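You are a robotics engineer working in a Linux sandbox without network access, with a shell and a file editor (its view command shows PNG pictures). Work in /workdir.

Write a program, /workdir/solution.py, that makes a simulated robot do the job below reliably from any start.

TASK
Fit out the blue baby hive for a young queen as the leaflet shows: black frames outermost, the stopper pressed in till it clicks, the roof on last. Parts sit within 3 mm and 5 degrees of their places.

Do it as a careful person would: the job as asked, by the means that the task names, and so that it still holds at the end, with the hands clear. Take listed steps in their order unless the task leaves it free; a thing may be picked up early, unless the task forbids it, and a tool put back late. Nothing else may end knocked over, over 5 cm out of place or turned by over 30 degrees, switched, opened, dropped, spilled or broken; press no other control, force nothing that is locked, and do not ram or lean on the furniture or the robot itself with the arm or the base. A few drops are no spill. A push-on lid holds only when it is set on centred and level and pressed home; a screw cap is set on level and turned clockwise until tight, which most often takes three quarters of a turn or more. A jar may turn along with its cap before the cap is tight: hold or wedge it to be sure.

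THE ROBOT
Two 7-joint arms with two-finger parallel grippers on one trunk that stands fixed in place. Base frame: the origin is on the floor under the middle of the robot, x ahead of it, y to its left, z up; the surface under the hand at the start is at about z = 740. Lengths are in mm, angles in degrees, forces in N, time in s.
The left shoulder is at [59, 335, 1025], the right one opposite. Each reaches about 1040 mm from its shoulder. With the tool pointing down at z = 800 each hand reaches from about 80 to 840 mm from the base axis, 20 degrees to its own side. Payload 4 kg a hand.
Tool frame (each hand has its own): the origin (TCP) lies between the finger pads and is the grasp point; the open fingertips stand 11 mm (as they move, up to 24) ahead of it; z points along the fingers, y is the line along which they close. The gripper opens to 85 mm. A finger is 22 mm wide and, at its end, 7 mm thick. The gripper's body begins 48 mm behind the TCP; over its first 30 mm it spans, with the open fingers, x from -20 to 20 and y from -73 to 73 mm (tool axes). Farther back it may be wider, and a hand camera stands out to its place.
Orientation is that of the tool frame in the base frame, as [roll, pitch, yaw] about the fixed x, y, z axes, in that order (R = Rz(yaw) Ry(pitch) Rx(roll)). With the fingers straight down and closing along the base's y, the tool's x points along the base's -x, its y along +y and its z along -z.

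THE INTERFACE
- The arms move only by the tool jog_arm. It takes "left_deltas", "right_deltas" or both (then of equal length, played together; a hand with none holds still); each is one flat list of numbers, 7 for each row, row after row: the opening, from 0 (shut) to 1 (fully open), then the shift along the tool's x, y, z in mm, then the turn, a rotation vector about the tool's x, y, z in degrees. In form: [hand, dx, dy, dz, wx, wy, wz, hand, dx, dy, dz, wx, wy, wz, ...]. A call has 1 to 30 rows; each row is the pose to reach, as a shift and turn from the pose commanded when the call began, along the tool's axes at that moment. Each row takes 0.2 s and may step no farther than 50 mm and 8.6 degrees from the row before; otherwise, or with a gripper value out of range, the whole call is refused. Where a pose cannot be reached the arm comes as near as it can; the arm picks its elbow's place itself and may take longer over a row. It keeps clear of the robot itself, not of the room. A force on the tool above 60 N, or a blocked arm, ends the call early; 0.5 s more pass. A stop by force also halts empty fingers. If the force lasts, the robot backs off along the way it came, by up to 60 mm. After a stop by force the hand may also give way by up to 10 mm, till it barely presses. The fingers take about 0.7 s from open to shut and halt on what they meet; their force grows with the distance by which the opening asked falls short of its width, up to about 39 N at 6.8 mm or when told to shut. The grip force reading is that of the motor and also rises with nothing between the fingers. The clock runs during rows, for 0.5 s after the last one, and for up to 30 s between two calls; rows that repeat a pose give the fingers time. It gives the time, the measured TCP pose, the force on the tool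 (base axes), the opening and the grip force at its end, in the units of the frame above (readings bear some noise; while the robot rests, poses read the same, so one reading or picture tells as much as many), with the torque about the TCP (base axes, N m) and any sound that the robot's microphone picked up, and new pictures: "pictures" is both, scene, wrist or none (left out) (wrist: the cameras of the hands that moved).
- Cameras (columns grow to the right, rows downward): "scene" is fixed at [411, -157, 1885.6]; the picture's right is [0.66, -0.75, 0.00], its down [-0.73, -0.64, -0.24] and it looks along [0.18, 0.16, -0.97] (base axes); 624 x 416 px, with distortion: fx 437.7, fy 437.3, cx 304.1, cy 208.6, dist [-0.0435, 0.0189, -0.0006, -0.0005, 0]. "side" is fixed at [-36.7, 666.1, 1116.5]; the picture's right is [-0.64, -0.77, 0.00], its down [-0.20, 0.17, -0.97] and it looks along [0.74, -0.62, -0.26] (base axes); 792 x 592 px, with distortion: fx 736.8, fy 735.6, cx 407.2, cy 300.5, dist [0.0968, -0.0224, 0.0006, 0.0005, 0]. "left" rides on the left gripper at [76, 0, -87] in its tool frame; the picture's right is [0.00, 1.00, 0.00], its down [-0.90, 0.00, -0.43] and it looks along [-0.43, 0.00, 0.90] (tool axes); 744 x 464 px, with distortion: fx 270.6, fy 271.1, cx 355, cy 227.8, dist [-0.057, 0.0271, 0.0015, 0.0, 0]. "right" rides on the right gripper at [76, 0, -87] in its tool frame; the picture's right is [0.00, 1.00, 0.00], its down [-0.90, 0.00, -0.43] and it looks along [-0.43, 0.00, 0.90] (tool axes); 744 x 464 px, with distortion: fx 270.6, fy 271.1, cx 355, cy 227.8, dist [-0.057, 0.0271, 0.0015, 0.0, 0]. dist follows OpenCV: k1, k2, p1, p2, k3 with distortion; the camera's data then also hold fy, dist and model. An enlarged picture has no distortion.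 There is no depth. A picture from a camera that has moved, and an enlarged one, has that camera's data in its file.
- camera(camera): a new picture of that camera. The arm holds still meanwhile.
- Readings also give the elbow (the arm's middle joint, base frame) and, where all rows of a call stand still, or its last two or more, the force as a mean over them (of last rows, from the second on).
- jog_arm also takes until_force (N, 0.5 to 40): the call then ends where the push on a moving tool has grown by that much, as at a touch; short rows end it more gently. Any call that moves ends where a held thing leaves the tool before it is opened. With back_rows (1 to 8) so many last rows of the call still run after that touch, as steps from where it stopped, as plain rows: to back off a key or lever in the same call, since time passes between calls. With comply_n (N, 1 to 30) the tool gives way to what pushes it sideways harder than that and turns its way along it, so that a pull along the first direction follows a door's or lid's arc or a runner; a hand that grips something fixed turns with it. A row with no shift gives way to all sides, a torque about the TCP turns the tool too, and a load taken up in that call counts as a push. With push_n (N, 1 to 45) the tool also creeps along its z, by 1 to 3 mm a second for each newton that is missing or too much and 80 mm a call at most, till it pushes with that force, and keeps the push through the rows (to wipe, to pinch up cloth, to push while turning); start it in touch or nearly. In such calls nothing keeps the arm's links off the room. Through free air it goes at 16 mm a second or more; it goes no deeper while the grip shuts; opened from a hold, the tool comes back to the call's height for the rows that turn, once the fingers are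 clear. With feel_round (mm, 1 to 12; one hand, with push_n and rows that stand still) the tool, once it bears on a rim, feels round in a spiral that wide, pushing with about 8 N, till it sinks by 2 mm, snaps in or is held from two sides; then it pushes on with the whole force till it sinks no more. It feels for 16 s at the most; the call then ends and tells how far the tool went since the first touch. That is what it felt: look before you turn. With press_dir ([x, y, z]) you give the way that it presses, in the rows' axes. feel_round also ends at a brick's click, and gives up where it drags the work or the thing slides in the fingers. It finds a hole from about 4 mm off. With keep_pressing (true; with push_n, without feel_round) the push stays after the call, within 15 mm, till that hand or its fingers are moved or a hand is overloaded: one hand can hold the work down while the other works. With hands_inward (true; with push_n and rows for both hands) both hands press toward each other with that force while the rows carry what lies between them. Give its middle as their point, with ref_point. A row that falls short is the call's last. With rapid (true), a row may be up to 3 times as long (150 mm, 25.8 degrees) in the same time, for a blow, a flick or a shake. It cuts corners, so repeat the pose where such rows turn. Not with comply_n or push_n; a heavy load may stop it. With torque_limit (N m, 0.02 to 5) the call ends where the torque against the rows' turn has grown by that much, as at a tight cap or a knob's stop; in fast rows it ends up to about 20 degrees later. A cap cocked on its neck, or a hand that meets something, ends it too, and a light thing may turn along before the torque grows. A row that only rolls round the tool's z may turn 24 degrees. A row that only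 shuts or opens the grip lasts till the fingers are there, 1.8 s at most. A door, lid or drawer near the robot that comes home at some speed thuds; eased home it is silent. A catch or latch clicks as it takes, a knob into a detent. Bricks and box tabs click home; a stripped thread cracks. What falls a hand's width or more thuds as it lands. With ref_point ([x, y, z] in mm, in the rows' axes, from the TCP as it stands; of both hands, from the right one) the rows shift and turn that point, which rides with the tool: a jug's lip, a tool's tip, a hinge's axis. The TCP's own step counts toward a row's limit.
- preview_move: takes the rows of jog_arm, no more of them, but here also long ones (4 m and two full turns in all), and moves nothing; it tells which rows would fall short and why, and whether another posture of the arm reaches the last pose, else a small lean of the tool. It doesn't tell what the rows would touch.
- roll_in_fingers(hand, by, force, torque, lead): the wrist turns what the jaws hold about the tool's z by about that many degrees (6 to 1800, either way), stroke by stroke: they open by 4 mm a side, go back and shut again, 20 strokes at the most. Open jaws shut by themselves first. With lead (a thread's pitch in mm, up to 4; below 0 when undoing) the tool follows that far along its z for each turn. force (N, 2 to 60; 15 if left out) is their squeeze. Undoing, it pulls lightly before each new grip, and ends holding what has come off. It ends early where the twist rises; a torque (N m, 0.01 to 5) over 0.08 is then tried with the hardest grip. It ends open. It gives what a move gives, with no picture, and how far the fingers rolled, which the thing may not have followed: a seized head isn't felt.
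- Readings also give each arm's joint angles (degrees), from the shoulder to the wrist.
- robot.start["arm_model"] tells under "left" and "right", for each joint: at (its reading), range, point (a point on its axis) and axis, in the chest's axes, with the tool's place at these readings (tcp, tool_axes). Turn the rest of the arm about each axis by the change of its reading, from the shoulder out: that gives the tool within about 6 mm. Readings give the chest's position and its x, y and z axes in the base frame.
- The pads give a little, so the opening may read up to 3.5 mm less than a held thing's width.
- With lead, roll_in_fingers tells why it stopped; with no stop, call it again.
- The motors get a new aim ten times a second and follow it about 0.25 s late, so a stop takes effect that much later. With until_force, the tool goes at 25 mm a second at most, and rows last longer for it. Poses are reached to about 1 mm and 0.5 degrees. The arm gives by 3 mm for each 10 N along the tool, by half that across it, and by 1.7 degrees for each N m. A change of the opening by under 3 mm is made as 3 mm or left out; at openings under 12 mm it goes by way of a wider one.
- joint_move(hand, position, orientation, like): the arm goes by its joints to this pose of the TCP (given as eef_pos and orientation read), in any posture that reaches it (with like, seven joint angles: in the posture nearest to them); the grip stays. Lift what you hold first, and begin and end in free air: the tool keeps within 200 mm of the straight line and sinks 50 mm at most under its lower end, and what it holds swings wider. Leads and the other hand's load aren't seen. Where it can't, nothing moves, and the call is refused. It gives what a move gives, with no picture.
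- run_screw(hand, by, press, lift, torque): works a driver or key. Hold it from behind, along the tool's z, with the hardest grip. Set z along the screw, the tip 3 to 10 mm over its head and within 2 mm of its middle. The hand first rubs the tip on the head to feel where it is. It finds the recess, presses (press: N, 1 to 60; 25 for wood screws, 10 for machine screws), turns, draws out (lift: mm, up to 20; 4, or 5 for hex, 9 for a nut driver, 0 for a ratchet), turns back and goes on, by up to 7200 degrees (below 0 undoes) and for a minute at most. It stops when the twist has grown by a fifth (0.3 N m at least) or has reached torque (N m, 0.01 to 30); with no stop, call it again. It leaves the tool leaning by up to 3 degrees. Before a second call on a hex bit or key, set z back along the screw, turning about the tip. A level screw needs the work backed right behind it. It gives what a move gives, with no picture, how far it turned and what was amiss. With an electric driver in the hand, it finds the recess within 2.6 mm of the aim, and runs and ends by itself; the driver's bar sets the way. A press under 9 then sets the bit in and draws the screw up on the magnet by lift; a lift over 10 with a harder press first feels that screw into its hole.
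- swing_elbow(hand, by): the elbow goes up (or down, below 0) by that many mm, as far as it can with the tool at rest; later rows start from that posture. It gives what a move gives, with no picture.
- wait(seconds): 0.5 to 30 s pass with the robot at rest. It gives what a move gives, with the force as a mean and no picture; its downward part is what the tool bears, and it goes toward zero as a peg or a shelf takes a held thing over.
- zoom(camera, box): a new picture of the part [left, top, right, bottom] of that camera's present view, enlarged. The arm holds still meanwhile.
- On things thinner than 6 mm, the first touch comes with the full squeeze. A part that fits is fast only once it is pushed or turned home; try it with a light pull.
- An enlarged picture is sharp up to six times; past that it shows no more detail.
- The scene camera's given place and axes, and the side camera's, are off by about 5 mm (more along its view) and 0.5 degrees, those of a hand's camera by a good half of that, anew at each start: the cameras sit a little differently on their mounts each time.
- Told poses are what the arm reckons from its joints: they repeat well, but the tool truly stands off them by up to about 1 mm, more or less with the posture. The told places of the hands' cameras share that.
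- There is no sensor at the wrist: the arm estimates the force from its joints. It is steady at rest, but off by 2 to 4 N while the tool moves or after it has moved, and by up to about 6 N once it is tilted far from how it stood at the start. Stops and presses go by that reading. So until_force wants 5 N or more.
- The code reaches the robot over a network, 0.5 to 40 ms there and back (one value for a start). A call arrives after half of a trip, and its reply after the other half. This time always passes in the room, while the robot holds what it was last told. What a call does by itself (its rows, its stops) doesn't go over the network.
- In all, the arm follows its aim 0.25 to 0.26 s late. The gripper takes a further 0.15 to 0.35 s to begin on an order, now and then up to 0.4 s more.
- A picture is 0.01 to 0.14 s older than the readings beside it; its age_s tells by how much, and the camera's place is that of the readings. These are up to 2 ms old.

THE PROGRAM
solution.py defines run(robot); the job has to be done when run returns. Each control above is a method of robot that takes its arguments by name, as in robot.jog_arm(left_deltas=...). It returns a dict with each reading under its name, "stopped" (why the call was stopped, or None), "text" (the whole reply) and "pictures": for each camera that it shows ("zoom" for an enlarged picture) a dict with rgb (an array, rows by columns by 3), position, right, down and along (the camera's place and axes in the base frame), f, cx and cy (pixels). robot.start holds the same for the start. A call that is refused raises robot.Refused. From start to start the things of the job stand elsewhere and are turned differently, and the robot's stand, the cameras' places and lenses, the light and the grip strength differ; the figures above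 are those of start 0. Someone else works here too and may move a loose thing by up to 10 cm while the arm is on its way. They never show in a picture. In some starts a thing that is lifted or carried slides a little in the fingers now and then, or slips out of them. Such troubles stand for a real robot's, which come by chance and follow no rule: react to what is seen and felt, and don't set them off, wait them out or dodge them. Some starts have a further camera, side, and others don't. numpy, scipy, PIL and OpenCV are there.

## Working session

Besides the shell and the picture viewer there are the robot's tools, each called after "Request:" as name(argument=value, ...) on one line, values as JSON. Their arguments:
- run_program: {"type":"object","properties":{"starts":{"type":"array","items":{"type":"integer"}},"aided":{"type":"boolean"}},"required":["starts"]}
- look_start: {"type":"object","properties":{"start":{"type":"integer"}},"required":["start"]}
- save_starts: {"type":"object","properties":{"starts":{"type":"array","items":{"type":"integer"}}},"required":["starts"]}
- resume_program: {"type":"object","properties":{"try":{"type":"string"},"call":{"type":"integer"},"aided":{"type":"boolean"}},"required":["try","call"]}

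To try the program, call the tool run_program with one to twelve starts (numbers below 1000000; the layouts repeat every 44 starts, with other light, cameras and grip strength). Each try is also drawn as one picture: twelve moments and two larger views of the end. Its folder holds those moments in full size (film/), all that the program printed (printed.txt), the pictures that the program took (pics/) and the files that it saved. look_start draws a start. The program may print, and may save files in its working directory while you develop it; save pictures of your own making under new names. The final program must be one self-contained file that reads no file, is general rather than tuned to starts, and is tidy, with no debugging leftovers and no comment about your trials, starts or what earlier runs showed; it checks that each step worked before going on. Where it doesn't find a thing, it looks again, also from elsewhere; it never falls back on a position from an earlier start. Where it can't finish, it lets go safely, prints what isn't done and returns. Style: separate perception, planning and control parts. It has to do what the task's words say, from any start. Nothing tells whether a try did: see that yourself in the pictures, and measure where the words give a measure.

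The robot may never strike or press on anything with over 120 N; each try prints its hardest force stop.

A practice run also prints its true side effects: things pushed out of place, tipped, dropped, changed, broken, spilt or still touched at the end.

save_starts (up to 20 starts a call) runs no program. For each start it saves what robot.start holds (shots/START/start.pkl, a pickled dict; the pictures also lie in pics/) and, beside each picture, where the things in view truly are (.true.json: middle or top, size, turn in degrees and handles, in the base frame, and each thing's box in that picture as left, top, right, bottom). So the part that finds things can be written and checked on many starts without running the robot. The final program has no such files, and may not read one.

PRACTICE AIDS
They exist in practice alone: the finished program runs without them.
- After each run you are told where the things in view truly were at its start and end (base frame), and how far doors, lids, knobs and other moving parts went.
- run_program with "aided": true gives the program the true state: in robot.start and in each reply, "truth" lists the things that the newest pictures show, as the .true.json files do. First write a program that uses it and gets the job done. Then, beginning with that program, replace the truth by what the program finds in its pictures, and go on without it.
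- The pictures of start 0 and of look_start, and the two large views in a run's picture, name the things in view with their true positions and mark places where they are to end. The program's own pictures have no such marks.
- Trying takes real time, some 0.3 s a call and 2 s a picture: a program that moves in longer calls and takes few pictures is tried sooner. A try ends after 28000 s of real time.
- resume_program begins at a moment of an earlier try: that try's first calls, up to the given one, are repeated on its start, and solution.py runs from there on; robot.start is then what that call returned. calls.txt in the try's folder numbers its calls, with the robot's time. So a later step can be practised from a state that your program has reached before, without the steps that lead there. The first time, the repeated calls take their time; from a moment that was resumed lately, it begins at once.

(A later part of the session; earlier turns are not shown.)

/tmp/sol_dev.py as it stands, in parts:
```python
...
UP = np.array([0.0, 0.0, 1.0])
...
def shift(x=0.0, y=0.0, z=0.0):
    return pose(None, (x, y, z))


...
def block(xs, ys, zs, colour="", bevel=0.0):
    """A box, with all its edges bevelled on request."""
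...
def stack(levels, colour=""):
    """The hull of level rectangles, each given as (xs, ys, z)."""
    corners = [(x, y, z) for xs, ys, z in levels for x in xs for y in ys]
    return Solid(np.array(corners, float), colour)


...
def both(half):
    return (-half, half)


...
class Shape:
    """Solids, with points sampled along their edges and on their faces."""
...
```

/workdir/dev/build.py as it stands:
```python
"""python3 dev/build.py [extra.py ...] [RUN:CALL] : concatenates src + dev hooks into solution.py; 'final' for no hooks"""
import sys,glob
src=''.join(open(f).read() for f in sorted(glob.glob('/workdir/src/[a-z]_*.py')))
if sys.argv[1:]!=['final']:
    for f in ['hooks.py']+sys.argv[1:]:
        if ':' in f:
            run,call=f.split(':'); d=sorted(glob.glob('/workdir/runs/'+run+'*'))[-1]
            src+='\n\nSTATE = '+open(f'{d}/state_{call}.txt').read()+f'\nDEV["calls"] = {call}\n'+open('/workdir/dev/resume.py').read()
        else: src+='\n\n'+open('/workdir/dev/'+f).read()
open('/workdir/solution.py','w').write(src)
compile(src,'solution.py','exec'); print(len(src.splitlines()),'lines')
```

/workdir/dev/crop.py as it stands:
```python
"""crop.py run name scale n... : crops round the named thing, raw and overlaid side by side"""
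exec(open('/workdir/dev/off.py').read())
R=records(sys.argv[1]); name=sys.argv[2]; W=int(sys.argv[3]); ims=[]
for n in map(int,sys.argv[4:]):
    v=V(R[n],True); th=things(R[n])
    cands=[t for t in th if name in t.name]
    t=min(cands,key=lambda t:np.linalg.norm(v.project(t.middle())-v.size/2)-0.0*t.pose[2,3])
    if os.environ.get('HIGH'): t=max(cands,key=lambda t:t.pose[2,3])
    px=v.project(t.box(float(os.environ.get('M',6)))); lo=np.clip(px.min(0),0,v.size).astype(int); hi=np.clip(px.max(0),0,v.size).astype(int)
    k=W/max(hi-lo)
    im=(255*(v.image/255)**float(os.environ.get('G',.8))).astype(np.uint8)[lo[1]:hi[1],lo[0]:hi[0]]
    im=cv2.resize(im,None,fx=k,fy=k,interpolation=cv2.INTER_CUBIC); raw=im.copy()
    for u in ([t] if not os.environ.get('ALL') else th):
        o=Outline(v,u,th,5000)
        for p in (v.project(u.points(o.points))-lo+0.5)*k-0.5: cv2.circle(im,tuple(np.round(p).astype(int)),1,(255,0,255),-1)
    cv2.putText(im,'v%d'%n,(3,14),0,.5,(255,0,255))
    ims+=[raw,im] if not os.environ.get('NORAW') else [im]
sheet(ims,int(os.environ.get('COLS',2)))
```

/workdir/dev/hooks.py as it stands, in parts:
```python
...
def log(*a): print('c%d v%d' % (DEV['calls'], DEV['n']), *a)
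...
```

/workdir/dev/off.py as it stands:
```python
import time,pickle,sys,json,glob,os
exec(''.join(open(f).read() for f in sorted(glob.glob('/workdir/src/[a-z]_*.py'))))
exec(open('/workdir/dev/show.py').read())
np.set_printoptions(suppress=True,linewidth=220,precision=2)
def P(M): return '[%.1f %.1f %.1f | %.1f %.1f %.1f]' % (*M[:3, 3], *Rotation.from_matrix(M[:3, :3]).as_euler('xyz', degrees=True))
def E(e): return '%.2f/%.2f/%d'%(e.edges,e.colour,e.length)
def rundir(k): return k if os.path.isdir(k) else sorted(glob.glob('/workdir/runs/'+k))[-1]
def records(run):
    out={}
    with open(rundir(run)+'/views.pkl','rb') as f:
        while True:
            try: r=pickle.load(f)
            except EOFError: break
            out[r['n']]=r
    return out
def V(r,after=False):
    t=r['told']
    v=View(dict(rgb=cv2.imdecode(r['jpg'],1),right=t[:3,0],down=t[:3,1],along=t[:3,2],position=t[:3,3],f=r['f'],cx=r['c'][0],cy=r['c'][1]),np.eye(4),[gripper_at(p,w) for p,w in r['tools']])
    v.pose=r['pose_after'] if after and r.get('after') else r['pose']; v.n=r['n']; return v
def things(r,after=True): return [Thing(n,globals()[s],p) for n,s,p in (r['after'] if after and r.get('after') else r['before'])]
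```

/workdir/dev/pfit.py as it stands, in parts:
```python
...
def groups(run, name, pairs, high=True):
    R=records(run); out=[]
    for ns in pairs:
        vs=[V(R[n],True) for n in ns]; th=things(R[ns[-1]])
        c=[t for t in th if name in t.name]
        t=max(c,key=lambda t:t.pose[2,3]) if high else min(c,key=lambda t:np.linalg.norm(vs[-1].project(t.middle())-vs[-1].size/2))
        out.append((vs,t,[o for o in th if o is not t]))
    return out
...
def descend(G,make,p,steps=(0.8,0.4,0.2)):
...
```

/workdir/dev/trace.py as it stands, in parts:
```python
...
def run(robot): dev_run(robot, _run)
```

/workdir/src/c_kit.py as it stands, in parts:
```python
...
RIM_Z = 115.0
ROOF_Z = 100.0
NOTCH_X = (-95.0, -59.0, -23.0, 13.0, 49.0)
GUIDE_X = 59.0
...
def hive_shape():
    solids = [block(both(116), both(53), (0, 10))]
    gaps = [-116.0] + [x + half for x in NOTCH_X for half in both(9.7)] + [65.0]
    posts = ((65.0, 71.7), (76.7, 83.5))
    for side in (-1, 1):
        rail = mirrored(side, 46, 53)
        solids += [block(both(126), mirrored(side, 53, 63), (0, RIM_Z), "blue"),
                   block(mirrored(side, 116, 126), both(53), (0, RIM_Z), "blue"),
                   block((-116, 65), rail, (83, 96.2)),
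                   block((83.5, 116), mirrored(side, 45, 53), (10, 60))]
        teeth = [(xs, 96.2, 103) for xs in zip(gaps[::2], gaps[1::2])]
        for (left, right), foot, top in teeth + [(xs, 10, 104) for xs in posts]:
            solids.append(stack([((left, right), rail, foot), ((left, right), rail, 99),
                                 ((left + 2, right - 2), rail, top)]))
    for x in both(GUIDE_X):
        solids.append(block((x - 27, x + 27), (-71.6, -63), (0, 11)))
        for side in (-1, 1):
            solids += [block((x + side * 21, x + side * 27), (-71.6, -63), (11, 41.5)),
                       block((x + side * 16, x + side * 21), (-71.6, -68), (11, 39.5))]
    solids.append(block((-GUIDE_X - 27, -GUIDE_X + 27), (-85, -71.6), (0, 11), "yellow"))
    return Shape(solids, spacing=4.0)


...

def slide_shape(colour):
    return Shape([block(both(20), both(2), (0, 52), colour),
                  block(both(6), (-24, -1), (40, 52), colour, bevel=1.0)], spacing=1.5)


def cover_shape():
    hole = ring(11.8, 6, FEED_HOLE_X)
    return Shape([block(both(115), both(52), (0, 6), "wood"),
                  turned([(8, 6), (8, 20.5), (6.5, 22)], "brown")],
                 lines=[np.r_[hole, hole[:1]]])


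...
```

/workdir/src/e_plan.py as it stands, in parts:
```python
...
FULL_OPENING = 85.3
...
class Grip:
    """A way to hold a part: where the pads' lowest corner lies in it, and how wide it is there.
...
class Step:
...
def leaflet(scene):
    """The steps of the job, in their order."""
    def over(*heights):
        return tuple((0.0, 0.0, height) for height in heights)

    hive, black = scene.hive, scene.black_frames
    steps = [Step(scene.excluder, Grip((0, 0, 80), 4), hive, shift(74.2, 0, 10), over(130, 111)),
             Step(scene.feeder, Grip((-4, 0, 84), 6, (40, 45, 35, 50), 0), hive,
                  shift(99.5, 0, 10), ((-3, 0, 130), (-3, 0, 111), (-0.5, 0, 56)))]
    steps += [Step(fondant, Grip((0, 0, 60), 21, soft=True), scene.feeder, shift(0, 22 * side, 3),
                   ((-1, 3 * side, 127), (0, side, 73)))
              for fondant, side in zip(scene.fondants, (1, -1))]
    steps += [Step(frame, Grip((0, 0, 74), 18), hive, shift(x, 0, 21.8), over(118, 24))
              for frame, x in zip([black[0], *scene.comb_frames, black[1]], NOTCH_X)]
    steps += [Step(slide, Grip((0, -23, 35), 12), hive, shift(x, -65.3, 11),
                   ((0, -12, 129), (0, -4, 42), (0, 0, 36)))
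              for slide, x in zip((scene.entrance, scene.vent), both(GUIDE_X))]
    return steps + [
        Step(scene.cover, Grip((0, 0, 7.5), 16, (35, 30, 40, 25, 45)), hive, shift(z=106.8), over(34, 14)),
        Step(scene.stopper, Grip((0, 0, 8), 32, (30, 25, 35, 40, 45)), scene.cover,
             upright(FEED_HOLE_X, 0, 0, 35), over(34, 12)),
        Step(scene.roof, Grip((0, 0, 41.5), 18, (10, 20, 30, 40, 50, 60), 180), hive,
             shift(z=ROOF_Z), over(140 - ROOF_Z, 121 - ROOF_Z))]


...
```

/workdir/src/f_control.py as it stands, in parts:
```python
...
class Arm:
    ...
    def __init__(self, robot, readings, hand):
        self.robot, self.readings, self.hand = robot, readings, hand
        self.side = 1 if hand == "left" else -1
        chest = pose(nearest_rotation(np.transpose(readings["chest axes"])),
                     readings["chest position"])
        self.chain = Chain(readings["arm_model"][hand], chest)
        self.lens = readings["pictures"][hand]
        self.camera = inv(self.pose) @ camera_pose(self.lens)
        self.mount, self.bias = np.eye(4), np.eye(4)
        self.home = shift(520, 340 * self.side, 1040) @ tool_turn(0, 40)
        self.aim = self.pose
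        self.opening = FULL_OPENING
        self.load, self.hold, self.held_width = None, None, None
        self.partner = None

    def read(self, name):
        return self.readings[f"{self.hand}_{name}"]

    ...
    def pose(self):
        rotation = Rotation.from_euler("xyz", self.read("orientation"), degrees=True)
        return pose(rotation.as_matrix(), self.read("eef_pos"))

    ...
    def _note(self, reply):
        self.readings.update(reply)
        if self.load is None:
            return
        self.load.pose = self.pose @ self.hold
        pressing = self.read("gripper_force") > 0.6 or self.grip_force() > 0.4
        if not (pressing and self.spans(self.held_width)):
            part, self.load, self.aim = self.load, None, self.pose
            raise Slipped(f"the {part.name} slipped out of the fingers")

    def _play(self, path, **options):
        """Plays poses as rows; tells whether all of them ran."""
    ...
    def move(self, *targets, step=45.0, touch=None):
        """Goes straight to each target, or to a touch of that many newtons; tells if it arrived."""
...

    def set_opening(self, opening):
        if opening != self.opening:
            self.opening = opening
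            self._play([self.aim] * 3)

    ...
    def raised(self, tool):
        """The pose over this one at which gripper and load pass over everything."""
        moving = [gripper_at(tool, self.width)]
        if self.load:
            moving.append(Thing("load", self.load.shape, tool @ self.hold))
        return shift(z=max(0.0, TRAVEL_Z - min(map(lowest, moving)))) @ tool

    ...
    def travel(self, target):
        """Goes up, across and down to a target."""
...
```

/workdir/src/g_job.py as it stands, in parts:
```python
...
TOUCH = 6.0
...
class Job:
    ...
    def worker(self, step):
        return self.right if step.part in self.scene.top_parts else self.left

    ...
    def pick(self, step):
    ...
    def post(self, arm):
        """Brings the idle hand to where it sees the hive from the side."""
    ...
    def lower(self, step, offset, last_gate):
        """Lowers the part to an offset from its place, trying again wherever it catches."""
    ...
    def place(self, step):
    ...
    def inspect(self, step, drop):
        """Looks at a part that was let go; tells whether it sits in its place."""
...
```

Request:
resume_program(try="015_start1", call=233, aided=true)

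```text
start 1: the program ran to its end; ended at 831 s after 359 calls; force stops 0; side effects: hive roof is still touched; picture: runs/016_start1/film.png
truly, at the start (base frame, mm): baby hive middle [679.0, -5.0, 797.0], turned -96.0 degrees; queen excluder middle [584.0, 338.0, 796.0], turned -89.0 degrees; feeder middle [582.0, 407.0, 796.0], turned -89.0 degrees; fondant block middle [627.0, 186.0, 784.0], turned -89.0 degrees; entrance slide middle [619.0, 267.0, 774.0], turned -89.0 degrees; fondant block middle [557.0, 184.0, 784.0], turned -89.0 degrees; vent slide middle [549.0, 266.0, 774.0], turned -89.0 degrees; foundation frame middle [741.0, 348.0, 800.0], turned -89.0 degrees; comb frame middle [740.0, 398.0, 800.0], turned -89.0 degrees; comb frame middle [744.0, 248.0, 800.0], turned -89.0 degrees; comb frame middle [745.0, 198.0, 800.0], turned -89.0 degrees; foundation frame middle [743.0, 298.0, 800.0], turned -89.0 degrees; inner cover middle [608.0, -340.0, 759.0], turned -93.0 degrees; hive roof middle [765.0, -374.0, 777.0], turned -93.0 degrees; feed hole stopper middle [599.0, -490.0, 757.0], turned -93.0 degrees; comb board middle [665.0, 297.0, 787.0], turned -89.0 degrees
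truly, at the end (base frame, mm): baby hive middle [674.0, -15.0, 797.0], turned -96.0 degrees; queen excluder middle [677.0, -90.0, 798.0], turned -96.0 degrees; feeder middle [675.0, -114.0, 798.0], turned -97.0 degrees; fondant block middle [654.0, -111.0, 790.0], turned -100.0 degrees; entrance slide middle [615.0, 51.0, 779.0], turned -96.0 degrees; fondant block middle [697.0, -116.0, 790.0], turned -96.0 degrees; vent slide middle [603.0, -67.0, 779.0], turned -96.0 degrees; foundation frame middle [696.0, 78.0, 804.0], turned -96.0 degrees; comb frame middle [692.0, 42.0, 804.0], turned -96.0 degrees; comb frame middle [687.0, 7.0, 804.0], turned -96.0 degrees; comb frame middle [685.0, -29.0, 804.0], turned -96.0 degrees; foundation frame middle [680.0, -65.0, 804.0], turned -96.0 degrees; inner cover middle [685.0, -16.0, 858.0], turned -96.0 degrees; hive roof middle [684.0, -16.0, 878.0], turned -96.0 degrees; feed hole stopper middle [675.0, -109.0, 857.0], turned -94.0 degrees; comb board middle [665.0, 296.0, 787.0], turned -89.0 degrees
Traceback (most recent call last):
  File "solution.py", line 1552, in fit_part
    drop = self.place(step)
  File "solution.py", line 1505, in place
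    self.lower(step, (0, 0, drop), step.gates[-1])
    ~~~~~~~~~~^^^^^^^^^^^^^^^^^^^^^^^^^^^^^^^^^^^^
  File "solution.py", line 1491, in lower
    raise Trouble(f"the {step.part.name} does not go into its place")
<run_path>.Trouble: the roof does not go into its place
! inspect failed entrance slide [-1.36  0.31  2.64  2.28  0.96  0.22]
```

```bash
cd /workdir; grep -v '^   \.' runs/016_start1/log.txt | grep -v 'track hive' | cut -c1-170 | sed 's/bias \[[^]]*\]//' | head -150
```

```text
c233 v0 ====== comb frame
c236 v1 confirm comb frame True [740.1 399.3 758.3 | -0.1 0.3 -88.4] 0.79/0.97/756
c239 v2 confirm comb frame True [740.1 399.2 758.4 | -0.3 0.3 -88.4] 0.98/1.00/246
c247 v4 track comb frame True ['0.74/1.00/159', '0.80/0.83/1074'] 
c247 v4   sense comb frame [ -0.16   0.25 118.12   0.18   0.3   -0.34]  hold [-0.5 -7.1 99.0 | 179.6 -39.6 90.5]
c250 v6 track comb frame True ['0.97/0.97/159', '0.75/0.84/786'] 
c250 v6   sense comb frame [ 0.35  0.01 23.5   0.35 -0.15 -0.2 ]  hold [-0.5 -7.1 99.0 | -179.9 -39.4 90.1]
c259 v9 inspect comb frame True drop 0.0 [ 0.49 -0.13 -0.07 -0.18 -0.05 -0.13]
c259 v9 ====== comb frame
c262 v10 confirm comb frame True [743.8 249.5 758.6 | -0.0 0.4 -88.9] 0.72/0.95/744
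c265 v11 confirm comb frame True [743.9 249.2 758.6 | -0.1 0.3 -88.4] 0.97/1.00/246
c273 v13 track comb frame True ['0.72/1.00/159', '0.81/0.84/1068'] 
c273 v13   sense comb frame [  0.47   0.56 118.14   0.27  -0.05  -0.28]  hold [-0.5 -7.1 98.9 | 180.0 -40.2 90.4]
c276 v15 track comb frame True ['0.97/0.97/165', '0.74/0.81/780'] 
c276 v15   sense comb frame [ 0.9   0.17 23.85  0.39 -0.46 -0.28]  hold [-0.6 -6.8 99.8 | -179.5 -40.0 90.1]
c285 v18 inspect comb frame True drop 4.0 [-0.17 -0.63  0.26  0.42  0.39  0.1 ]
c285 v18 ====== comb frame
c288 v19 confirm comb frame True [745.2 199.1 758.6 | -0.1 0.2 -88.6] 0.81/0.97/732
c291 v20 confirm comb frame True [745.3 199.1 758.5 | -0.1 0.2 -88.5] 0.93/1.00/246
c299 v22 track comb frame True ['0.75/1.00/159', '0.75/0.83/975'] 
c299 v22   sense comb frame [  0.79   1.07 118.15   0.34  -0.01   0.32]  hold [-0.5 -6.9 99.8 | 179.7 -39.8 90.0]
c303 v24 track comb frame True ['0.97/0.97/150', '0.72/0.86/561'] 
c303 v24   sense comb frame [ 0.83 -0.6  24.04 -0.27 -0.36 -0.26]  hold [-0.6 -7.3 99.8 | 180.0 -40.0 90.0]
c312 v27 inspect comb frame True drop 5.0 [-0.1   0.84  0.05  0.03  0.06 -0.11]
c312 v27 ====== black frame
c315 v28 confirm black frame True [742.7 299.7 757.8 | -0.1 0.3 -88.4] 0.78/1.00/708
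c318 v29 confirm black frame True [742.7 299.7 758.1 | -0.1 0.5 -88.5] 0.94/0.95/246
c326 v31 track black frame True ['0.99/0.86/162', '0.74/0.85/966'] 
c326 v31   sense black frame [  0.36   0.05 118.48   0.06   0.35  -0.31]  hold [-0.6 -6.6 98.7 | 179.6 -39.8 90.6]
c329 v33 track black frame True ['0.96/0.87/159', '0.58/0.80/426'] 
c329 v33   sense black frame [ 0.12 -0.29 23.96  0.    0.29 -0.24]  hold [-0.7 -6.6 98.9 | 179.7 -39.9 90.5]
c338 v36 inspect black frame True drop 6.0 [-0.16  0.68 -0.23  0.33  0.37 -0.2 ]
c338 v36 ====== entrance slide
c341 v37 confirm entrance slide True [631.4 268.7 748.8 | 3.8 0.9 -88.5] 0.89/0.98/175
c344 v38 confirm entrance slide True [631.2 268.1 748.7 | 3.5 -0.1 -88.6] 0.90/1.00/207
c352 v40 track entrance slide True ['0.93/0.77/160', '0.75/0.86/324'] 
c352 v40   sense entrance slide [  0.18 -11.79 129.65   0.74   0.3   -0.05]  hold [-0.4 -30.3 59.6 | 179.7 -39.7 90.4]
c356 v42 track entrance slide True ['0.90/0.93/168', '0.80/0.92/321'] 
c356 v42   sense entrance slide [ 0.27 -3.56 41.6   0.16  0.03  0.09]  hold [-0.6 -30.9 59.7 | 179.6 -39.8 90.3]
c359 v44 track entrance slide True ['0.81/0.90/166', '0.78/0.89/319'] 
c359 v44   sense entrance slide [ 0.19 -0.74 36.25  0.14  0.06  0.04]  hold [-0.5 -30.8 59.0 | 179.5 -39.8 90.4]
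c364 v46 track entrance slide True ['0.80/0.98/169', '0.78/0.89/246'] 
c364 v46   sense entrance slide [-0.24 -0.04  7.52  0.02 -0.44 -0.22]  hold [-0.5 -30.6 59.3 | -179.7 -39.9 90.1]
c369 v48 track entrance slide True ['0.80/0.88/163', '0.78/0.88/243'] 
c369 v48   sense entrance slide [-0.59  0.12  7.96  0.1   0.23  0.08]  hold [-0.5 -30.5 59.2 | -179.9 -39.6 90.0]
c374 v50 track entrance slide True ['0.81/0.89/168', '0.75/0.86/226'] 
c374 v50   sense entrance slide [-0.57 -0.13  8.12 -0.22  0.09 -0.13]  hold [-0.2 -30.7 59.2 | -179.7 -40.0 90.0]
c379 v52 track entrance slide True ['0.78/0.89/162', '0.79/0.85/241'] 
c379 v52   sense entrance slide [-0.92  0.48  8.32  0.6   0.39  0.18]  hold [-0.3 -30.8 59.2 | 180.0 -39.6 90.1]
c384 v54 track entrance slide True ['0.79/0.97/162', '0.77/0.89/226'] 
c384 v54   sense entrance slide [-0.71 -0.03  7.54 -0.16  0.14 -0.12]  hold [-0.4 -30.6 59.3 | -180.0 -39.6 90.1]
c389 v56 track entrance slide True ['0.80/0.97/162', '0.75/0.89/243'] 
c389 v56   sense entrance slide [-0.77  0.25  7.54  0.22  0.13 -0.04]  hold [-0.2 -30.6 59.1 | 179.9 -39.6 90.2]
c394 v58 track entrance slide True ['0.81/0.89/162', '0.77/0.91/223'] 
c394 v58   sense entrance slide [-0.38 -0.15  7.31  0.13 -0.23 -0.11]  hold [-0.1 -30.8 59.6 | -179.6 -39.4 90.0]
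c403 v61 inspect entrance slide False drop 0.0 [-1.36  0.31  2.64  2.28  0.96  0.22]
! inspect failed entrance slide [-1.36  0.31  2.64  2.28  0.96  0.22]
c403 v61 ====== vent slide
c406 v62 confirm vent slide True [561.2 264.4 750.5 | 3.6 -1.7 -88.7] 0.84/0.90/264
c409 v63 confirm vent slide True [561.4 263.4 750.4 | 3.7 -3.0 -88.7] 0.91/0.93/207
c417 v65 track vent slide True ['0.90/1.00/145', '0.81/0.87/285'] 
c417 v65   sense vent slide [ -0.24 -10.72 128.76   0.38   0.47   0.01]  hold [-0.2 -25.0 61.8 | 179.3 -29.7 90.3]
c421 v67 track vent slide True ['0.92/0.98/148', '0.83/0.86/273'] 
c421 v67   sense vent slide [ 0.07 -4.3  41.52 -0.42  0.11  0.25]  hold [-0.8 -25.3 62.2 | 179.4 -30.1 90.1]
c424 v69 track vent slide True ['0.56/0.68/145', '0.85/0.88/265'] 
c424 v69   sense vent slide [-0.49 -0.2  35.61 -0.33  0.01 -0.12]  hold [-0.5 -24.9 62.1 | 179.4 -30.0 90.4]
c433 v72 inspect vent slide True drop 0.0 [ 1.01  0.45  2.16  2.49 -0.32 -0.04]
c433 v72 ====== inner cover
c442 v75 confirm inner cover True [608.7 -339.7 748.5 | 0.0 -0.0 -93.1] 0.96/0.98/840
c445 v76 confirm inner cover True [608.6 -339.6 748.3 | -0.1 -0.2 -93.1] 0.96/1.00/750
c453 v78 track inner cover True ['0.85/0.96/720', '0.86/0.99/981'] 
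c453 v78   sense inner cover [ 0.29  0.42 33.9   0.    0.04 -0.11]  hold [0.1 -5.5 32.7 | -179.8 -34.8 89.6]
c456 v80 track inner cover True ['0.87/0.95/720', '0.86/0.99/954'] 
c456 v80   sense inner cover [ 0.57  0.23 14.08  0.05 -0.02 -0.15]  hold [0.3 -5.5 33.0 | -179.7 -34.8 89.6]
c461 v82 track inner cover True ['0.91/0.96/705', '0.74/0.99/942'] 
c461 v82   sense inner cover [-0.21  0.9  10.13  4.14 -0.03 -0.39]  hold [-0.2 -4.0 33.2 | -179.7 -30.9 89.8]
c464 v84 track inner cover True ['0.92/0.96/711', '0.91/0.99/975'] 
c464 v84   sense inner cover [-0.68  0.68 10.36  0.31 -0.07  0.11]  hold [0.2 -4.1 33.2 | -179.6 -30.5 89.8]
c469 v86 track inner cover True ['0.93/0.97/708', '0.89/0.99/978'] 
c469 v86   sense inner cover [-0.06 -0.02  9.71 -0.57  1.43 -0.05]  hold [-0.6 -4.2 32.8 | 178.9 -31.0 90.6]
c472 v88 track inner cover True ['0.92/0.96/705', '0.94/0.99/972'] 
c472 v88   sense inner cover [-0.37  0.02  9.62  0.26  0.12 -0.04]  hold [-0.3 -4.2 33.0 | 179.0 -30.9 90.6]
c475 v90 track inner cover True ['0.91/0.96/705', '0.93/0.99/972'] 
c475 v90   sense inner cover [-0.35  0.02  9.54  0.25  0.1  -0.06]  hold [-0.3 -4.2 32.9 | 179.0 -30.9 90.6]
c478 v92 track inner cover True ['0.93/0.96/705', '0.93/0.99/972'] 
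c478 v92   sense inner cover [-0.42  0.02  9.56  0.24  0.06 -0.06]  hold [-0.3 -4.2 33.0 | 179.0 -30.9 90.6]
c488 v95 inspect inner cover True drop 0.0 [ 0.01  0.17  0.38 -0.14  0.04 -0.08]
c488 v95 ====== stopper
c491 v96 confirm stopper True [600.1 -490.3 748.5 | -0.8 -0.5 -61.2] 0.89/0.84/202
c494 v97 confirm stopper True [600.1 -490.2 749.1 | -0.6 -0.6 -61.0] 0.90/0.96/192
c502 v99 track inner cover True ['0.97/1.00/840', '0.96/0.97/906'] 
c502 v99 track stopper True ['0.83/0.79/164', '0.71/0.69/154'] 
c502 v99   sense stopper [ 0.42  0.18 35.15 -0.35 -0.28 -0.18]  hold [-0.2 -2.5 34.1 | -180.0 -30.6 90.0]
c506 v101 track inner cover True ['0.97/0.99/846', '0.96/0.97/846'] 
c506 v101 track stopper True ['0.61/0.97/164', '0.75/0.68/154'] 
c506 v101   sense stopper [-0.89  0.2  12.2   0.1   0.12 -0.13]  hold [-0.2 -2.6 34.7 | -180.0 -30.6 90.0]
c509 v103 track inner cover True ['0.91/1.00/840', '0.95/0.98/885'] 
c509 v103 track stopper True ['0.69/0.98/164', '0.59/0.98/98'] 
c509 v103   sense stopper [ 0.23  0.15  1.01 -0.77 -0.58 -0.13]  hold [-0.2 -2.4 35.2 | -179.9 -31.0 90.0]
c512 v105 track inner cover True ['0.95/0.99/840', '0.96/0.99/882'] 
c512 v105 track stopper True ['0.74/0.95/182', '0.67/0.98/90'] 
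c512 v105   sense stopper [ 0.6   1.08  0.06  4.17 -0.54 -0.17]  hold [-0.8 -0.1 36.5 | 179.8 -26.1 90.1]
c515 v107 track inner cover True ['0.95/0.99/840', '0.97/0.99/885'] 
c515 v107 track stopper True ['0.68/0.93/168', '0.57/0.94/102'] 
c515 v107   sense stopper [ 0.82  0.99  0.87  1.06 -0.99 -0.33]  hold [-1.0 -1.8 36.2 | -179.8 -29.2 89.9]
c518 v109 track inner cover True ['0.86/0.99/840', '0.96/0.98/888'] 
c518 v109 track stopper True ['0.70/0.92/166', '0.68/0.95/100'] 
c518 v109   sense stopper [ 0.79  1.24  0.62  2.39 -0.83 -0.33]  hold [-1.2 -1.3 36.1 | 180.0 -28.1 90.0]
c521 v111 track inner cover True ['0.83/0.99/840', '0.95/0.98/891'] 
c521 v111 track stopper True ['0.64/0.97/164', '0.78/0.99/82'] 
c521 v111   sense stopper [ 0.14  0.43  0.21  1.65 -0.81 -0.17]  hold [-0.4 -1.2 35.3 | 180.0 -28.6 90.0]
c524 v113 track inner cover True ['0.84/0.99/840', '0.95/0.98/891'] 
c524 v113 track stopper True ['0.75/0.96/162', '0.88/0.98/78'] 
c524 v113   sense stopper [ 0.5   0.72 -0.02  2.48 -0.86 -0.17]  hold [-0.7 -1.0 35.6 | -180.0 -27.9 90.0]
c533 v116 track inner cover True ['0.90/0.98/924', '0.95/0.95/927', '0.94/0.99/768'] 
c533 v116 inspect stopper True drop 0.0 [-0.31  0.22  0.77  0.21  0.    0.  ]
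c533 v116 ====== roof
c536 v117 confirm roof True [765.1 -372.0 748.1 | 0.0 0.2 -93.1] 0.88/1.00/1544
c539 v118 confirm roof True [765.3 -372.1 747.9 | -0.1 0.1 -93.1] 0.84/0.99/1336
c549 v120 track roof True ['0.59/0.91/696', '0.69/0.99/1964'] 
c549 v120   sense roof [ 0.8   0.4  39.44 -0.28  0.24 -0.09]  hold [-7.8 -0.4 68.6 | 179.9 -10.0 -179.9]
c552 v122 track roof True ['0.60/0.91/704', '0.66/0.98/1988'] 
c552 v122   sense roof [-0.37 -0.15 21.05 -0.35  0.13 -0.04]  hold [-7.2 -0.5 68.3 | 179.9 -10.1 -179.9]
c557 v124 track roof True ['0.56/0.92/700', '0.66/0.99/1984'] 
c557 v124   sense roof [-0.04 -0.    8.94 -0.32  0.2   0.13]  hold [-7.6 -0.7 68.6 | 179.9 -10.1 180.0]
c562 v126 track roof True ['0.43/0.92/704', '0.67/0.99/1984'] 
c562 v126   sense roof [-0.48  0.27  9.36 -0.22  0.14  0.08]  hold [-7.4 -0.2 68.8 | 179.8 -9.8 180.0]
c567 v128 track roof True ['0.67/0.92/700', '0.67/0.99/1972'] 
c567 v128   sense roof [ 0.13  0.    9.29 -0.27  0.25  0.17]  hold [-7.7 -0.8 68.3 | 179.7 -9.7 179.9]
c572 v130 track roof True ['0.58/0.92/700', '0.60/0.99/1952'] 
c572 v130   sense roof [-0.41  0.32  9.32 -0.22 -0.13  0.33]  hold [-7.5 -0.9 68.5 | 179.6 -9.7 179.8]
c577 v132 track roof True ['0.70/0.92/684', '0.58/0.99/1956'] 
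c577 v132   sense roof [ 0.08 -0.07  9.08 -0.32  0.34 -0.21]  hold [-7.7 -1.0 68.1 | 179.5 -9.4 179.9]
c582 v134 track roof True ['0.71/0.92/684', '0.64/0.99/1956'] 
c582 v134   sense roof [ 0.1  -0.17  8.99 -0.08  0.07 -0.21]  hold [-7.7 -1.0 68.3 | 179.4 -9.2 179.9]
c587 v136 track roof True ['0.45/0.92/708', '0.66/0.99/1980'] 
c587 v136   sense roof [-0.45  0.15  8.85 -0.36  0.06 -0.18]  hold [-7.8 -0.7 68.5 | 179.2 -9.2 180.0]
c592 v138 track roof True ['0.39/0.92/704', '0.66/0.99/1980'] 
c592 v138   sense roof [ 0.03 -0.3   9.09  0.12  0.14 -0.31]  hold [-7.8 -0.2 68.5 | 179.7 -9.1 180.0]
Traceback (most recent call last):
  File "solution.py", line 1610, in dev_run
    try: main(Spy(robot))
         ~~~~^^^^^^^^^^^^
  File "solution.py", line 1664, in resumed
    globals().get('experiment', Job.run)(s)
    ~~~~~~~~~~~~~~~~~~~~~~~~~~~~~~~~~~~~^^^
  File "solution.py", line 1560, in run
    self.fit_part(step)
    ~~~~~~~~~~~~~^^^^^^
  File "solution.py", line 1622, in g
```

View /workdir/runs/016_start1/film.png

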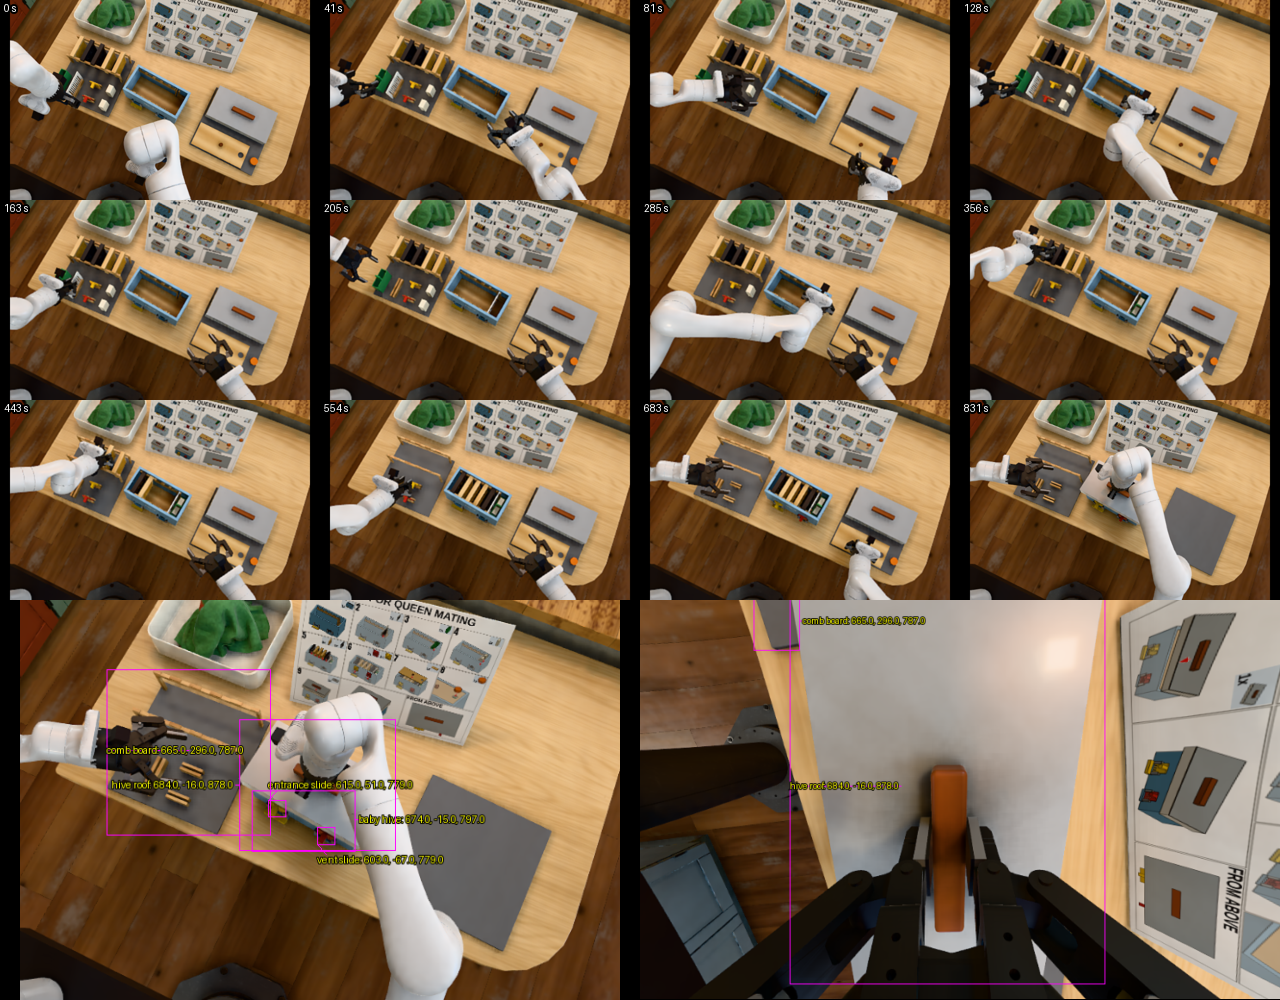

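```bash
cd /workdir; grep '^   \.' runs/016_start1/log.txt | sed 's/ q \[[^]]*\]//; s/{.until_force.: 6.0}/U/; s/stopped in row.*/STOP/' | awk -F'c' '{n=$2+0; if ((n>=359&&n<=367)||(n>=424&&n<=428)||(n>=456&&n<=462)||(n>=478&&n<=483)||(n>=505&&n<=528)||(n>=552&&n<=560)) print}' | cut -c1-260
```

```text
   .c360 jog_a l t578 [595.9, 56.0, 812.5] w 12.0 30.9 F [-0.9, 3.5, 6.7] U  
   .c361 jog_a l t578 [595.9, 55.9, 813.2] w 12.0 31.3 F [0.8, 1.8, 1.2]   
   .c362 jog_a l t579 [595.9, 56.1, 818.4] w 12.0 31.4 F [1.7, 0.6, -1.3] U  
   .c365 jog_a l t581 [595.6, 56.0, 812.5] w 12.0 30.6 F [1.7, 1.6, 1.6] U STOP
   .c366 jog_a l t582 [595.4, 55.9, 816.8] w 12.0 30.9 F [1.3, 0.0, -0.2]   
   .c367 jog_a l t583 [596.0, 55.4, 818.6] w 12.0 30.9 F [2.3, 1.1, 0.4] U  
   .c425 jog_a l t648 [590.1, -65.3, 815.4] w 12.0 30.6 F [1.0, 2.1, 1.4] U  
   .c426 jog_a l t649 [590.5, -64.8, 813.0] w 16.8 0.1 F [1.8, 0.5, 0.8]   
   .c427 jog_a l t652 [590.8, -64.9, 906.4] w 16.8 0.0 F [1.9, 1.8, 1.1]   
   .c428 jog_a l t654 [590.8, -64.9, 906.3] w 85.2 0.0 F [1.8, 1.9, 0.9]   
   .c457 jog_a r t697 [679.9, -15.6, 884.1] w 16.0 31.4 F [-1.8, 2.2, 0.4] U STOP
   .c458 jog_a r t698 [680.4, -15.5, 887.5] w 16.0 30.5 F [-1.1, 2.2, -2.6]   
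   .c459 jog_a r t699 [679.6, -14.3, 889.8] w 16.0 30.9 F [-0.5, 1.8, -2.4] U  
   .c462 jog_a r t701 [681.5, -14.4, 890.4] w 16.0 30.6 F [-2.4, 1.5, -2.2] U  
   .c479 jog_a r t711 [680.6, -14.2, 889.4] w 16.0 30.6 F [-1.4, 0.7, -2.8] U  
   .c480 jog_a r t712 [681.4, -14.8, 880.1] w 16.0 30.6 F [-1.5, 0.4, -0.6] U  
   .c481 jog_a r t713 [681.3, -14.8, 880.1] w 20.8 0.1 F [-1.8, 0.8, -0.6]   
   .c482 jog_a r t715 [681.3, -14.6, 919.9] w 20.8 0.0 F [-1.0, 0.6, -2.4]   
   .c483 jog_a r t717 [681.3, -14.5, 919.7] w 85.2 0.1 F [-1.2, 0.7, -2.3]   
   .c507 jog_a r t754 [673.8, -109.9, 883.2] w 31.5 30.3 F [-1.1, 0.9, 2.4] U  
   .c510 jog_a r t756 [673.9, -109.8, 883.0] w 31.5 30.5 F [-1.7, 0.4, 7.0]   
   .c513 jog_a r t758 [674.5, -109.3, 882.8] w 31.5 30.1 F [-3.1, -0.7, 10.1]   
   .c516 jog_a r t760 [674.8, -109.1, 882.7] w 31.5 31.0 F [-3.8, -0.9, 13.8]   
   .c519 jog_a r t762 [674.8, -109.3, 881.6] w 31.5 30.5 F [-7.2, -2.7, 16.1]   {'heard': 'snap'}
   .c522 jog_a r t763 [674.8, -109.3, 881.6] w 31.5 31.1 F [-8.9, -3.7, 19.0]   
   .c525 jog_a r t766 [673.2, -109.9, 882.0] w 31.5 30.5 F [-0.6, 1.2, 0.8]   
   .c526 jog_a r t768 [673.2, -109.9, 881.9] w 37.2 0.1 F [-0.6, 1.3, -0.1]   
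   .c527 jog_a r t769 [673.3, -109.9, 922.0] w 37.2 0.0 F [0.0, 0.7, -1.0]   
   .c528 jog_a r t771 [673.3, -109.9, 921.8] w 85.2 0.0 F [0.2, 0.9, -1.1]   
   .c553 jog_a r t804 [685.0, -7.8, 910.5] w 18.0 30.6 F [-1.1, 0.4, -2.3] U STOP
   .c554 jog_a r t805 [685.1, -7.7, 914.6] w 18.0 30.3 F [-1.0, 0.4, -5.0]   
   .c555 jog_a r t806 [685.3, -7.9, 916.6] w 18.0 30.6 F [-1.1, 0.7, -5.4] U  
   .c558 jog_a r t807 [685.3, -7.7, 910.5] w 18.0 31.4 F [0.0, 0.8, -3.1] U STOP
   .c559 jog_a r t808 [685.4, -7.8, 914.9] w 18.0 31.2 F [-0.2, 0.4, -5.0]   
   .c560 jog_a r t809 [685.7, -7.6, 917.1] w 18.0 31.0 F [-0.4, 0.0, -5.7] U  
```

```bash
cd /workdir; COLS=4 M=8 python3 dev/crop.py 016_start1 'entrance' 300 38 40 42 46 59 61
```

```text
(no output)
```

View /workdir/m.png

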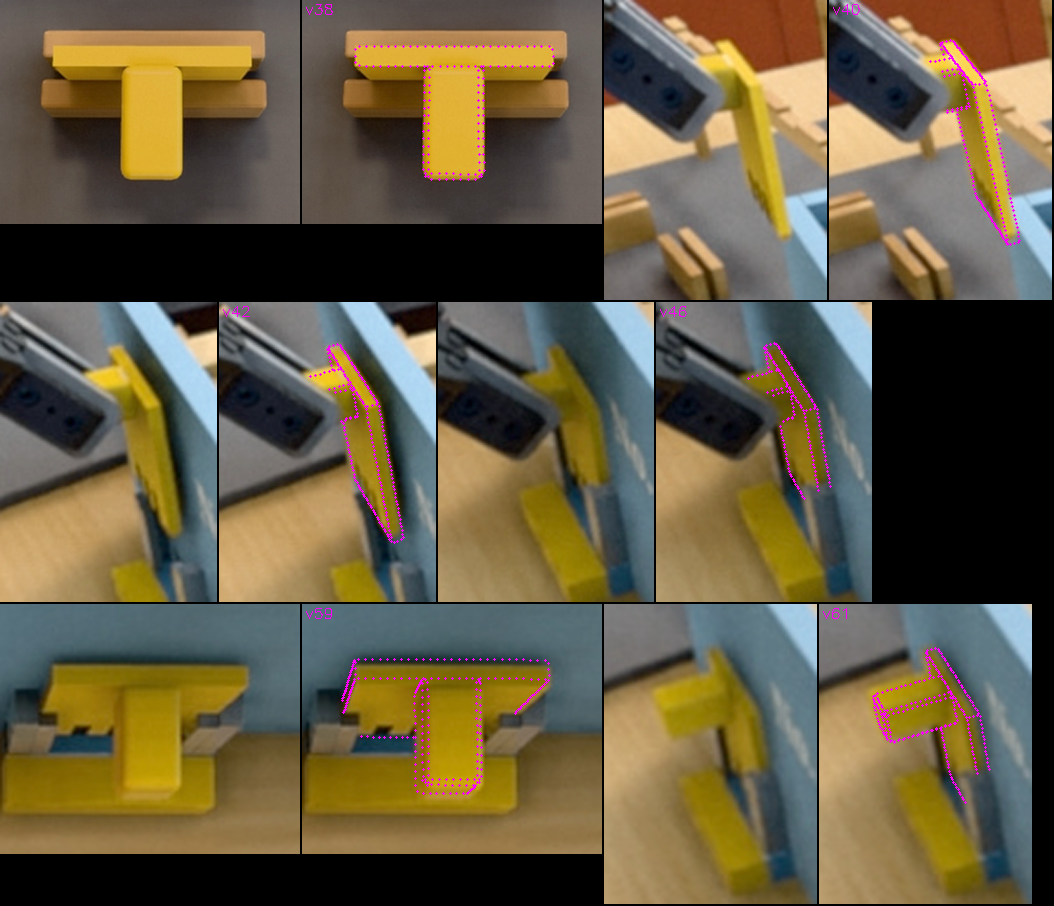

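```bash
cd /workdir; cat > dev/p2.py <<'EOF'
exec(open('/workdir/dev/pfit.py').read())
def mk(colour):
    def make(hw,th,foot,hx,hl,h0,h1,bev):
        return Shape([block(both(hw), both(th), (foot, 54), colour),
                  block(both(hx), (-hl, -1), (h0, h1), colour, bevel=max(bev,0.01))], spacing=1.5)
    return make
def gg(name,pairs):
    G=groups('016_start1',name,pairs)
    for vs,t,o in G: t.pose=t.pose@shift(z=-2)
    return G
p=dict(hw=20,th=2,foot=2,hx=6,hl=24,h0=42,h1=54,bev=1)
descend(gg('entrance',[(37,38),(39,40),(41,42),(43,44),(59,60,61)]),mk('yellow'),p)
descend(gg('vent',[(62,63),(64,65),(66,67),(68,69),(70,71,72)]),mk('red'),p)
EOF
python3 dev/p2.py; COLS=4 M=14 python3 dev/crop.py 016_start1 'stopper' 300 97 99 101 103 114 116
```

```text
0.6042797752823303 {'hw': 20, 'th': 2, 'foot': 2, 'hx': 6, 'hl': 24, 'h0': 42, 'h1': 54, 'bev': 1}
0.6350333660406355 {'hw': 20, 'th': 2, 'foot': 5.2, 'hx': 6, 'hl': 24, 'h0': 42, 'h1': 54.8, 'bev': 1}
0.6381621084988987 {'hw': 20, 'th': 2, 'foot': 5.2, 'hx': 6, 'hl': 24, 'h0': 42, 'h1': 55.2, 'bev': 1}
0.6395010421163714 {'hw': 20, 'th': 2, 'foot': 5.2, 'hx': 6, 'hl': 24, 'h0': 42, 'h1': 55.2, 'bev': 1.2}
0.6410279275376427 {'hw': 20, 'th': 2, 'foot': 2, 'hx': 6, 'hl': 24, 'h0': 42, 'h1': 54, 'bev': 1}
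0.6568713063129276 {'hw': 20, 'th': 2, 'foot': 4.4, 'hx': 6, 'hl': 24, 'h0': 42.8, 'h1': 54, 'bev': 1}
0.6578635363969633 {'hw': 20, 'th': 2, 'foot': 4.8, 'hx': 6, 'hl': 24, 'h0': 42.8, 'h1': 54, 'bev': 1}
0.6658736628688577 {'hw': 20, 'th': 2, 'foot': 4.6, 'hx': 5.8, 'hl': 24, 'h0': 42.4, 'h1': 53.8, 'bev': 0.8}
```

View /workdir/m.png

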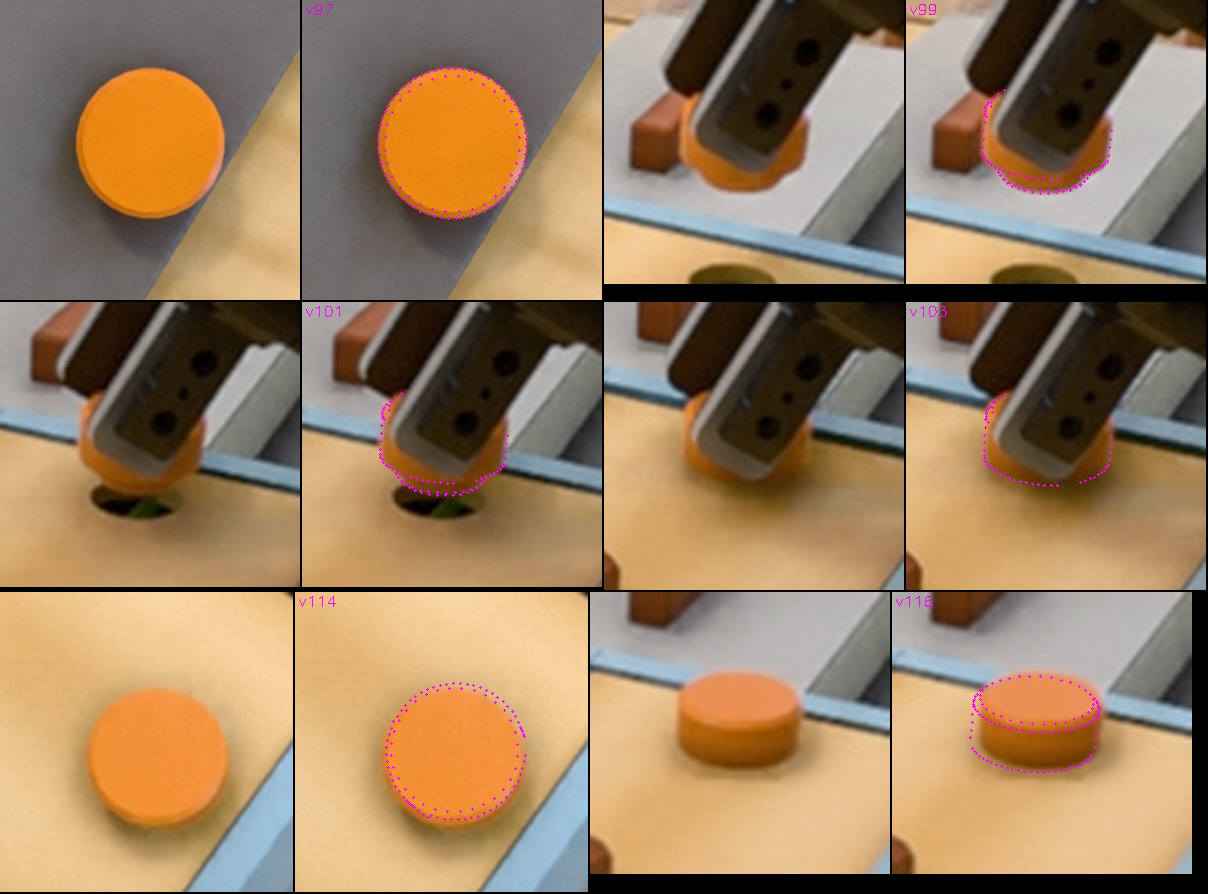

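```bash
cd /workdir; python3 - <<'EOF'
p='src/c_kit.py'; s=open(p).read()
old=s[s.index('def slide_shape'):s.index('def cover_shape')]
new='''def slide_shape(colour):
    plate = [(both(16), both(1.5), 0), (both(20), both(2), 4.5), (both(20), both(2), 54)]
    return Shape([stack(plate, colour), block(both(6), (-24, -1), (42, 54), colour, bevel=1.0)],
                 spacing=1.5)


'''
s=s.replace(old,new)
s=s.replace('ROOF_Z = 100.0\n','')
s=s.replace('''        solids.append(block((x - 27, x + 27), (-71.6, -63), (0, 11)))
        for side in (-1, 1):
            solids += [block((x + side * 21, x + side * 27), (-71.6, -63), (11, 41.5)),
                       block((x + side * 16, x + side * 21), (-71.6, -68), (11, 39.5))]''','''        solids.append(block((x - 27, x + 27), (-71.6, -63), (0, 12)))
        for side in (-1, 1):
            solids += [block((x + side * 21, x + side * 27), (-71.6, -63), (12, 41.5)),
                       block((x + side * 16, x + side * 21), (-71.6, -68), (12, 39.5))]''')
open(p,'w').write(s)
p='src/e_plan.py'; s=open(p).read()
s=s.replace('Grip((0, -23, 35), 12), hive, shift(x, -65.3, 11)','Grip((0, -23, 37), 12), hive, shift(x, -65.4, 12)')
s=s.replace('((0, -12, 129), (0, -4, 42), (0, 0, 36))','((0, -12, 128), (0, -4, 41), (0, 0, 34))')
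s=s.replace('shift(z=ROOF_Z), over(140 - ROOF_Z, 121 - ROOF_Z))','shift(z=103), over(37, 18))')
open(p,'w').write(s)

p='src/f_control.py'; s=open(p).read()
s=s.replace('''        self.readings.update(reply)
        if self.load is None:''','''        self.readings.update(reply)
        self.heard = str(reply.get("heard") or "")
        if self.load is None:''')
s=s.replace('''        self.partner = None
''','''        self.heard = ""
        self.partner = None
''')
s=s.replace('''    def set_opening(self''','''    def press_down(self, force):
        """Presses straight down on what the tool touches; tells whether something clicked."""
        way = self.aim[:3, :3].T @ -UP
        self._play([self.aim] * 10, push_n=force, press_dir=way.tolist())
        self.aim = self.pose
        return "snap" in self.heard or "click" in self.heard

    def set_opening(self''')
open(p,'w').write(s)
EOF
cat > dev/x1.py <<'EOF'
def experiment(s):
    step = s.steps[-2]; arm = s.worker(step)
    s.post(arm); s.pick(step)
    s.press_stopper = lambda step: s.lower(step, (0, 0, 0.7), step.gates[-1])
    s.place(step)
    s.inspect(step, 0)
    tool = step.part.pose @ Grip((0, 0, 18), 0).tool(20)
    arm.set_opening(0)
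    arm.travel(shift(z=8) @ tool)
    arm.move(shift(z=-3) @ tool, step=5, touch=TOUCH)
    for f in (8, 12, 16, 20, 25, 35, 45):
        r = arm.press_down(f); log('press', f, r, arm.readings['text'][-700:] if f in (8,45) else '')
    arm.move(arm.raised(shift(z=40) @ arm.aim), step=12); arm.set_opening(FULL_OPENING)
    s.inspect(step, 0); s.done.append(step)
    s.run()
EOF
python3 dev/build.py trace.py x1.py 016_start1:488
```

```text
1691 lines
```

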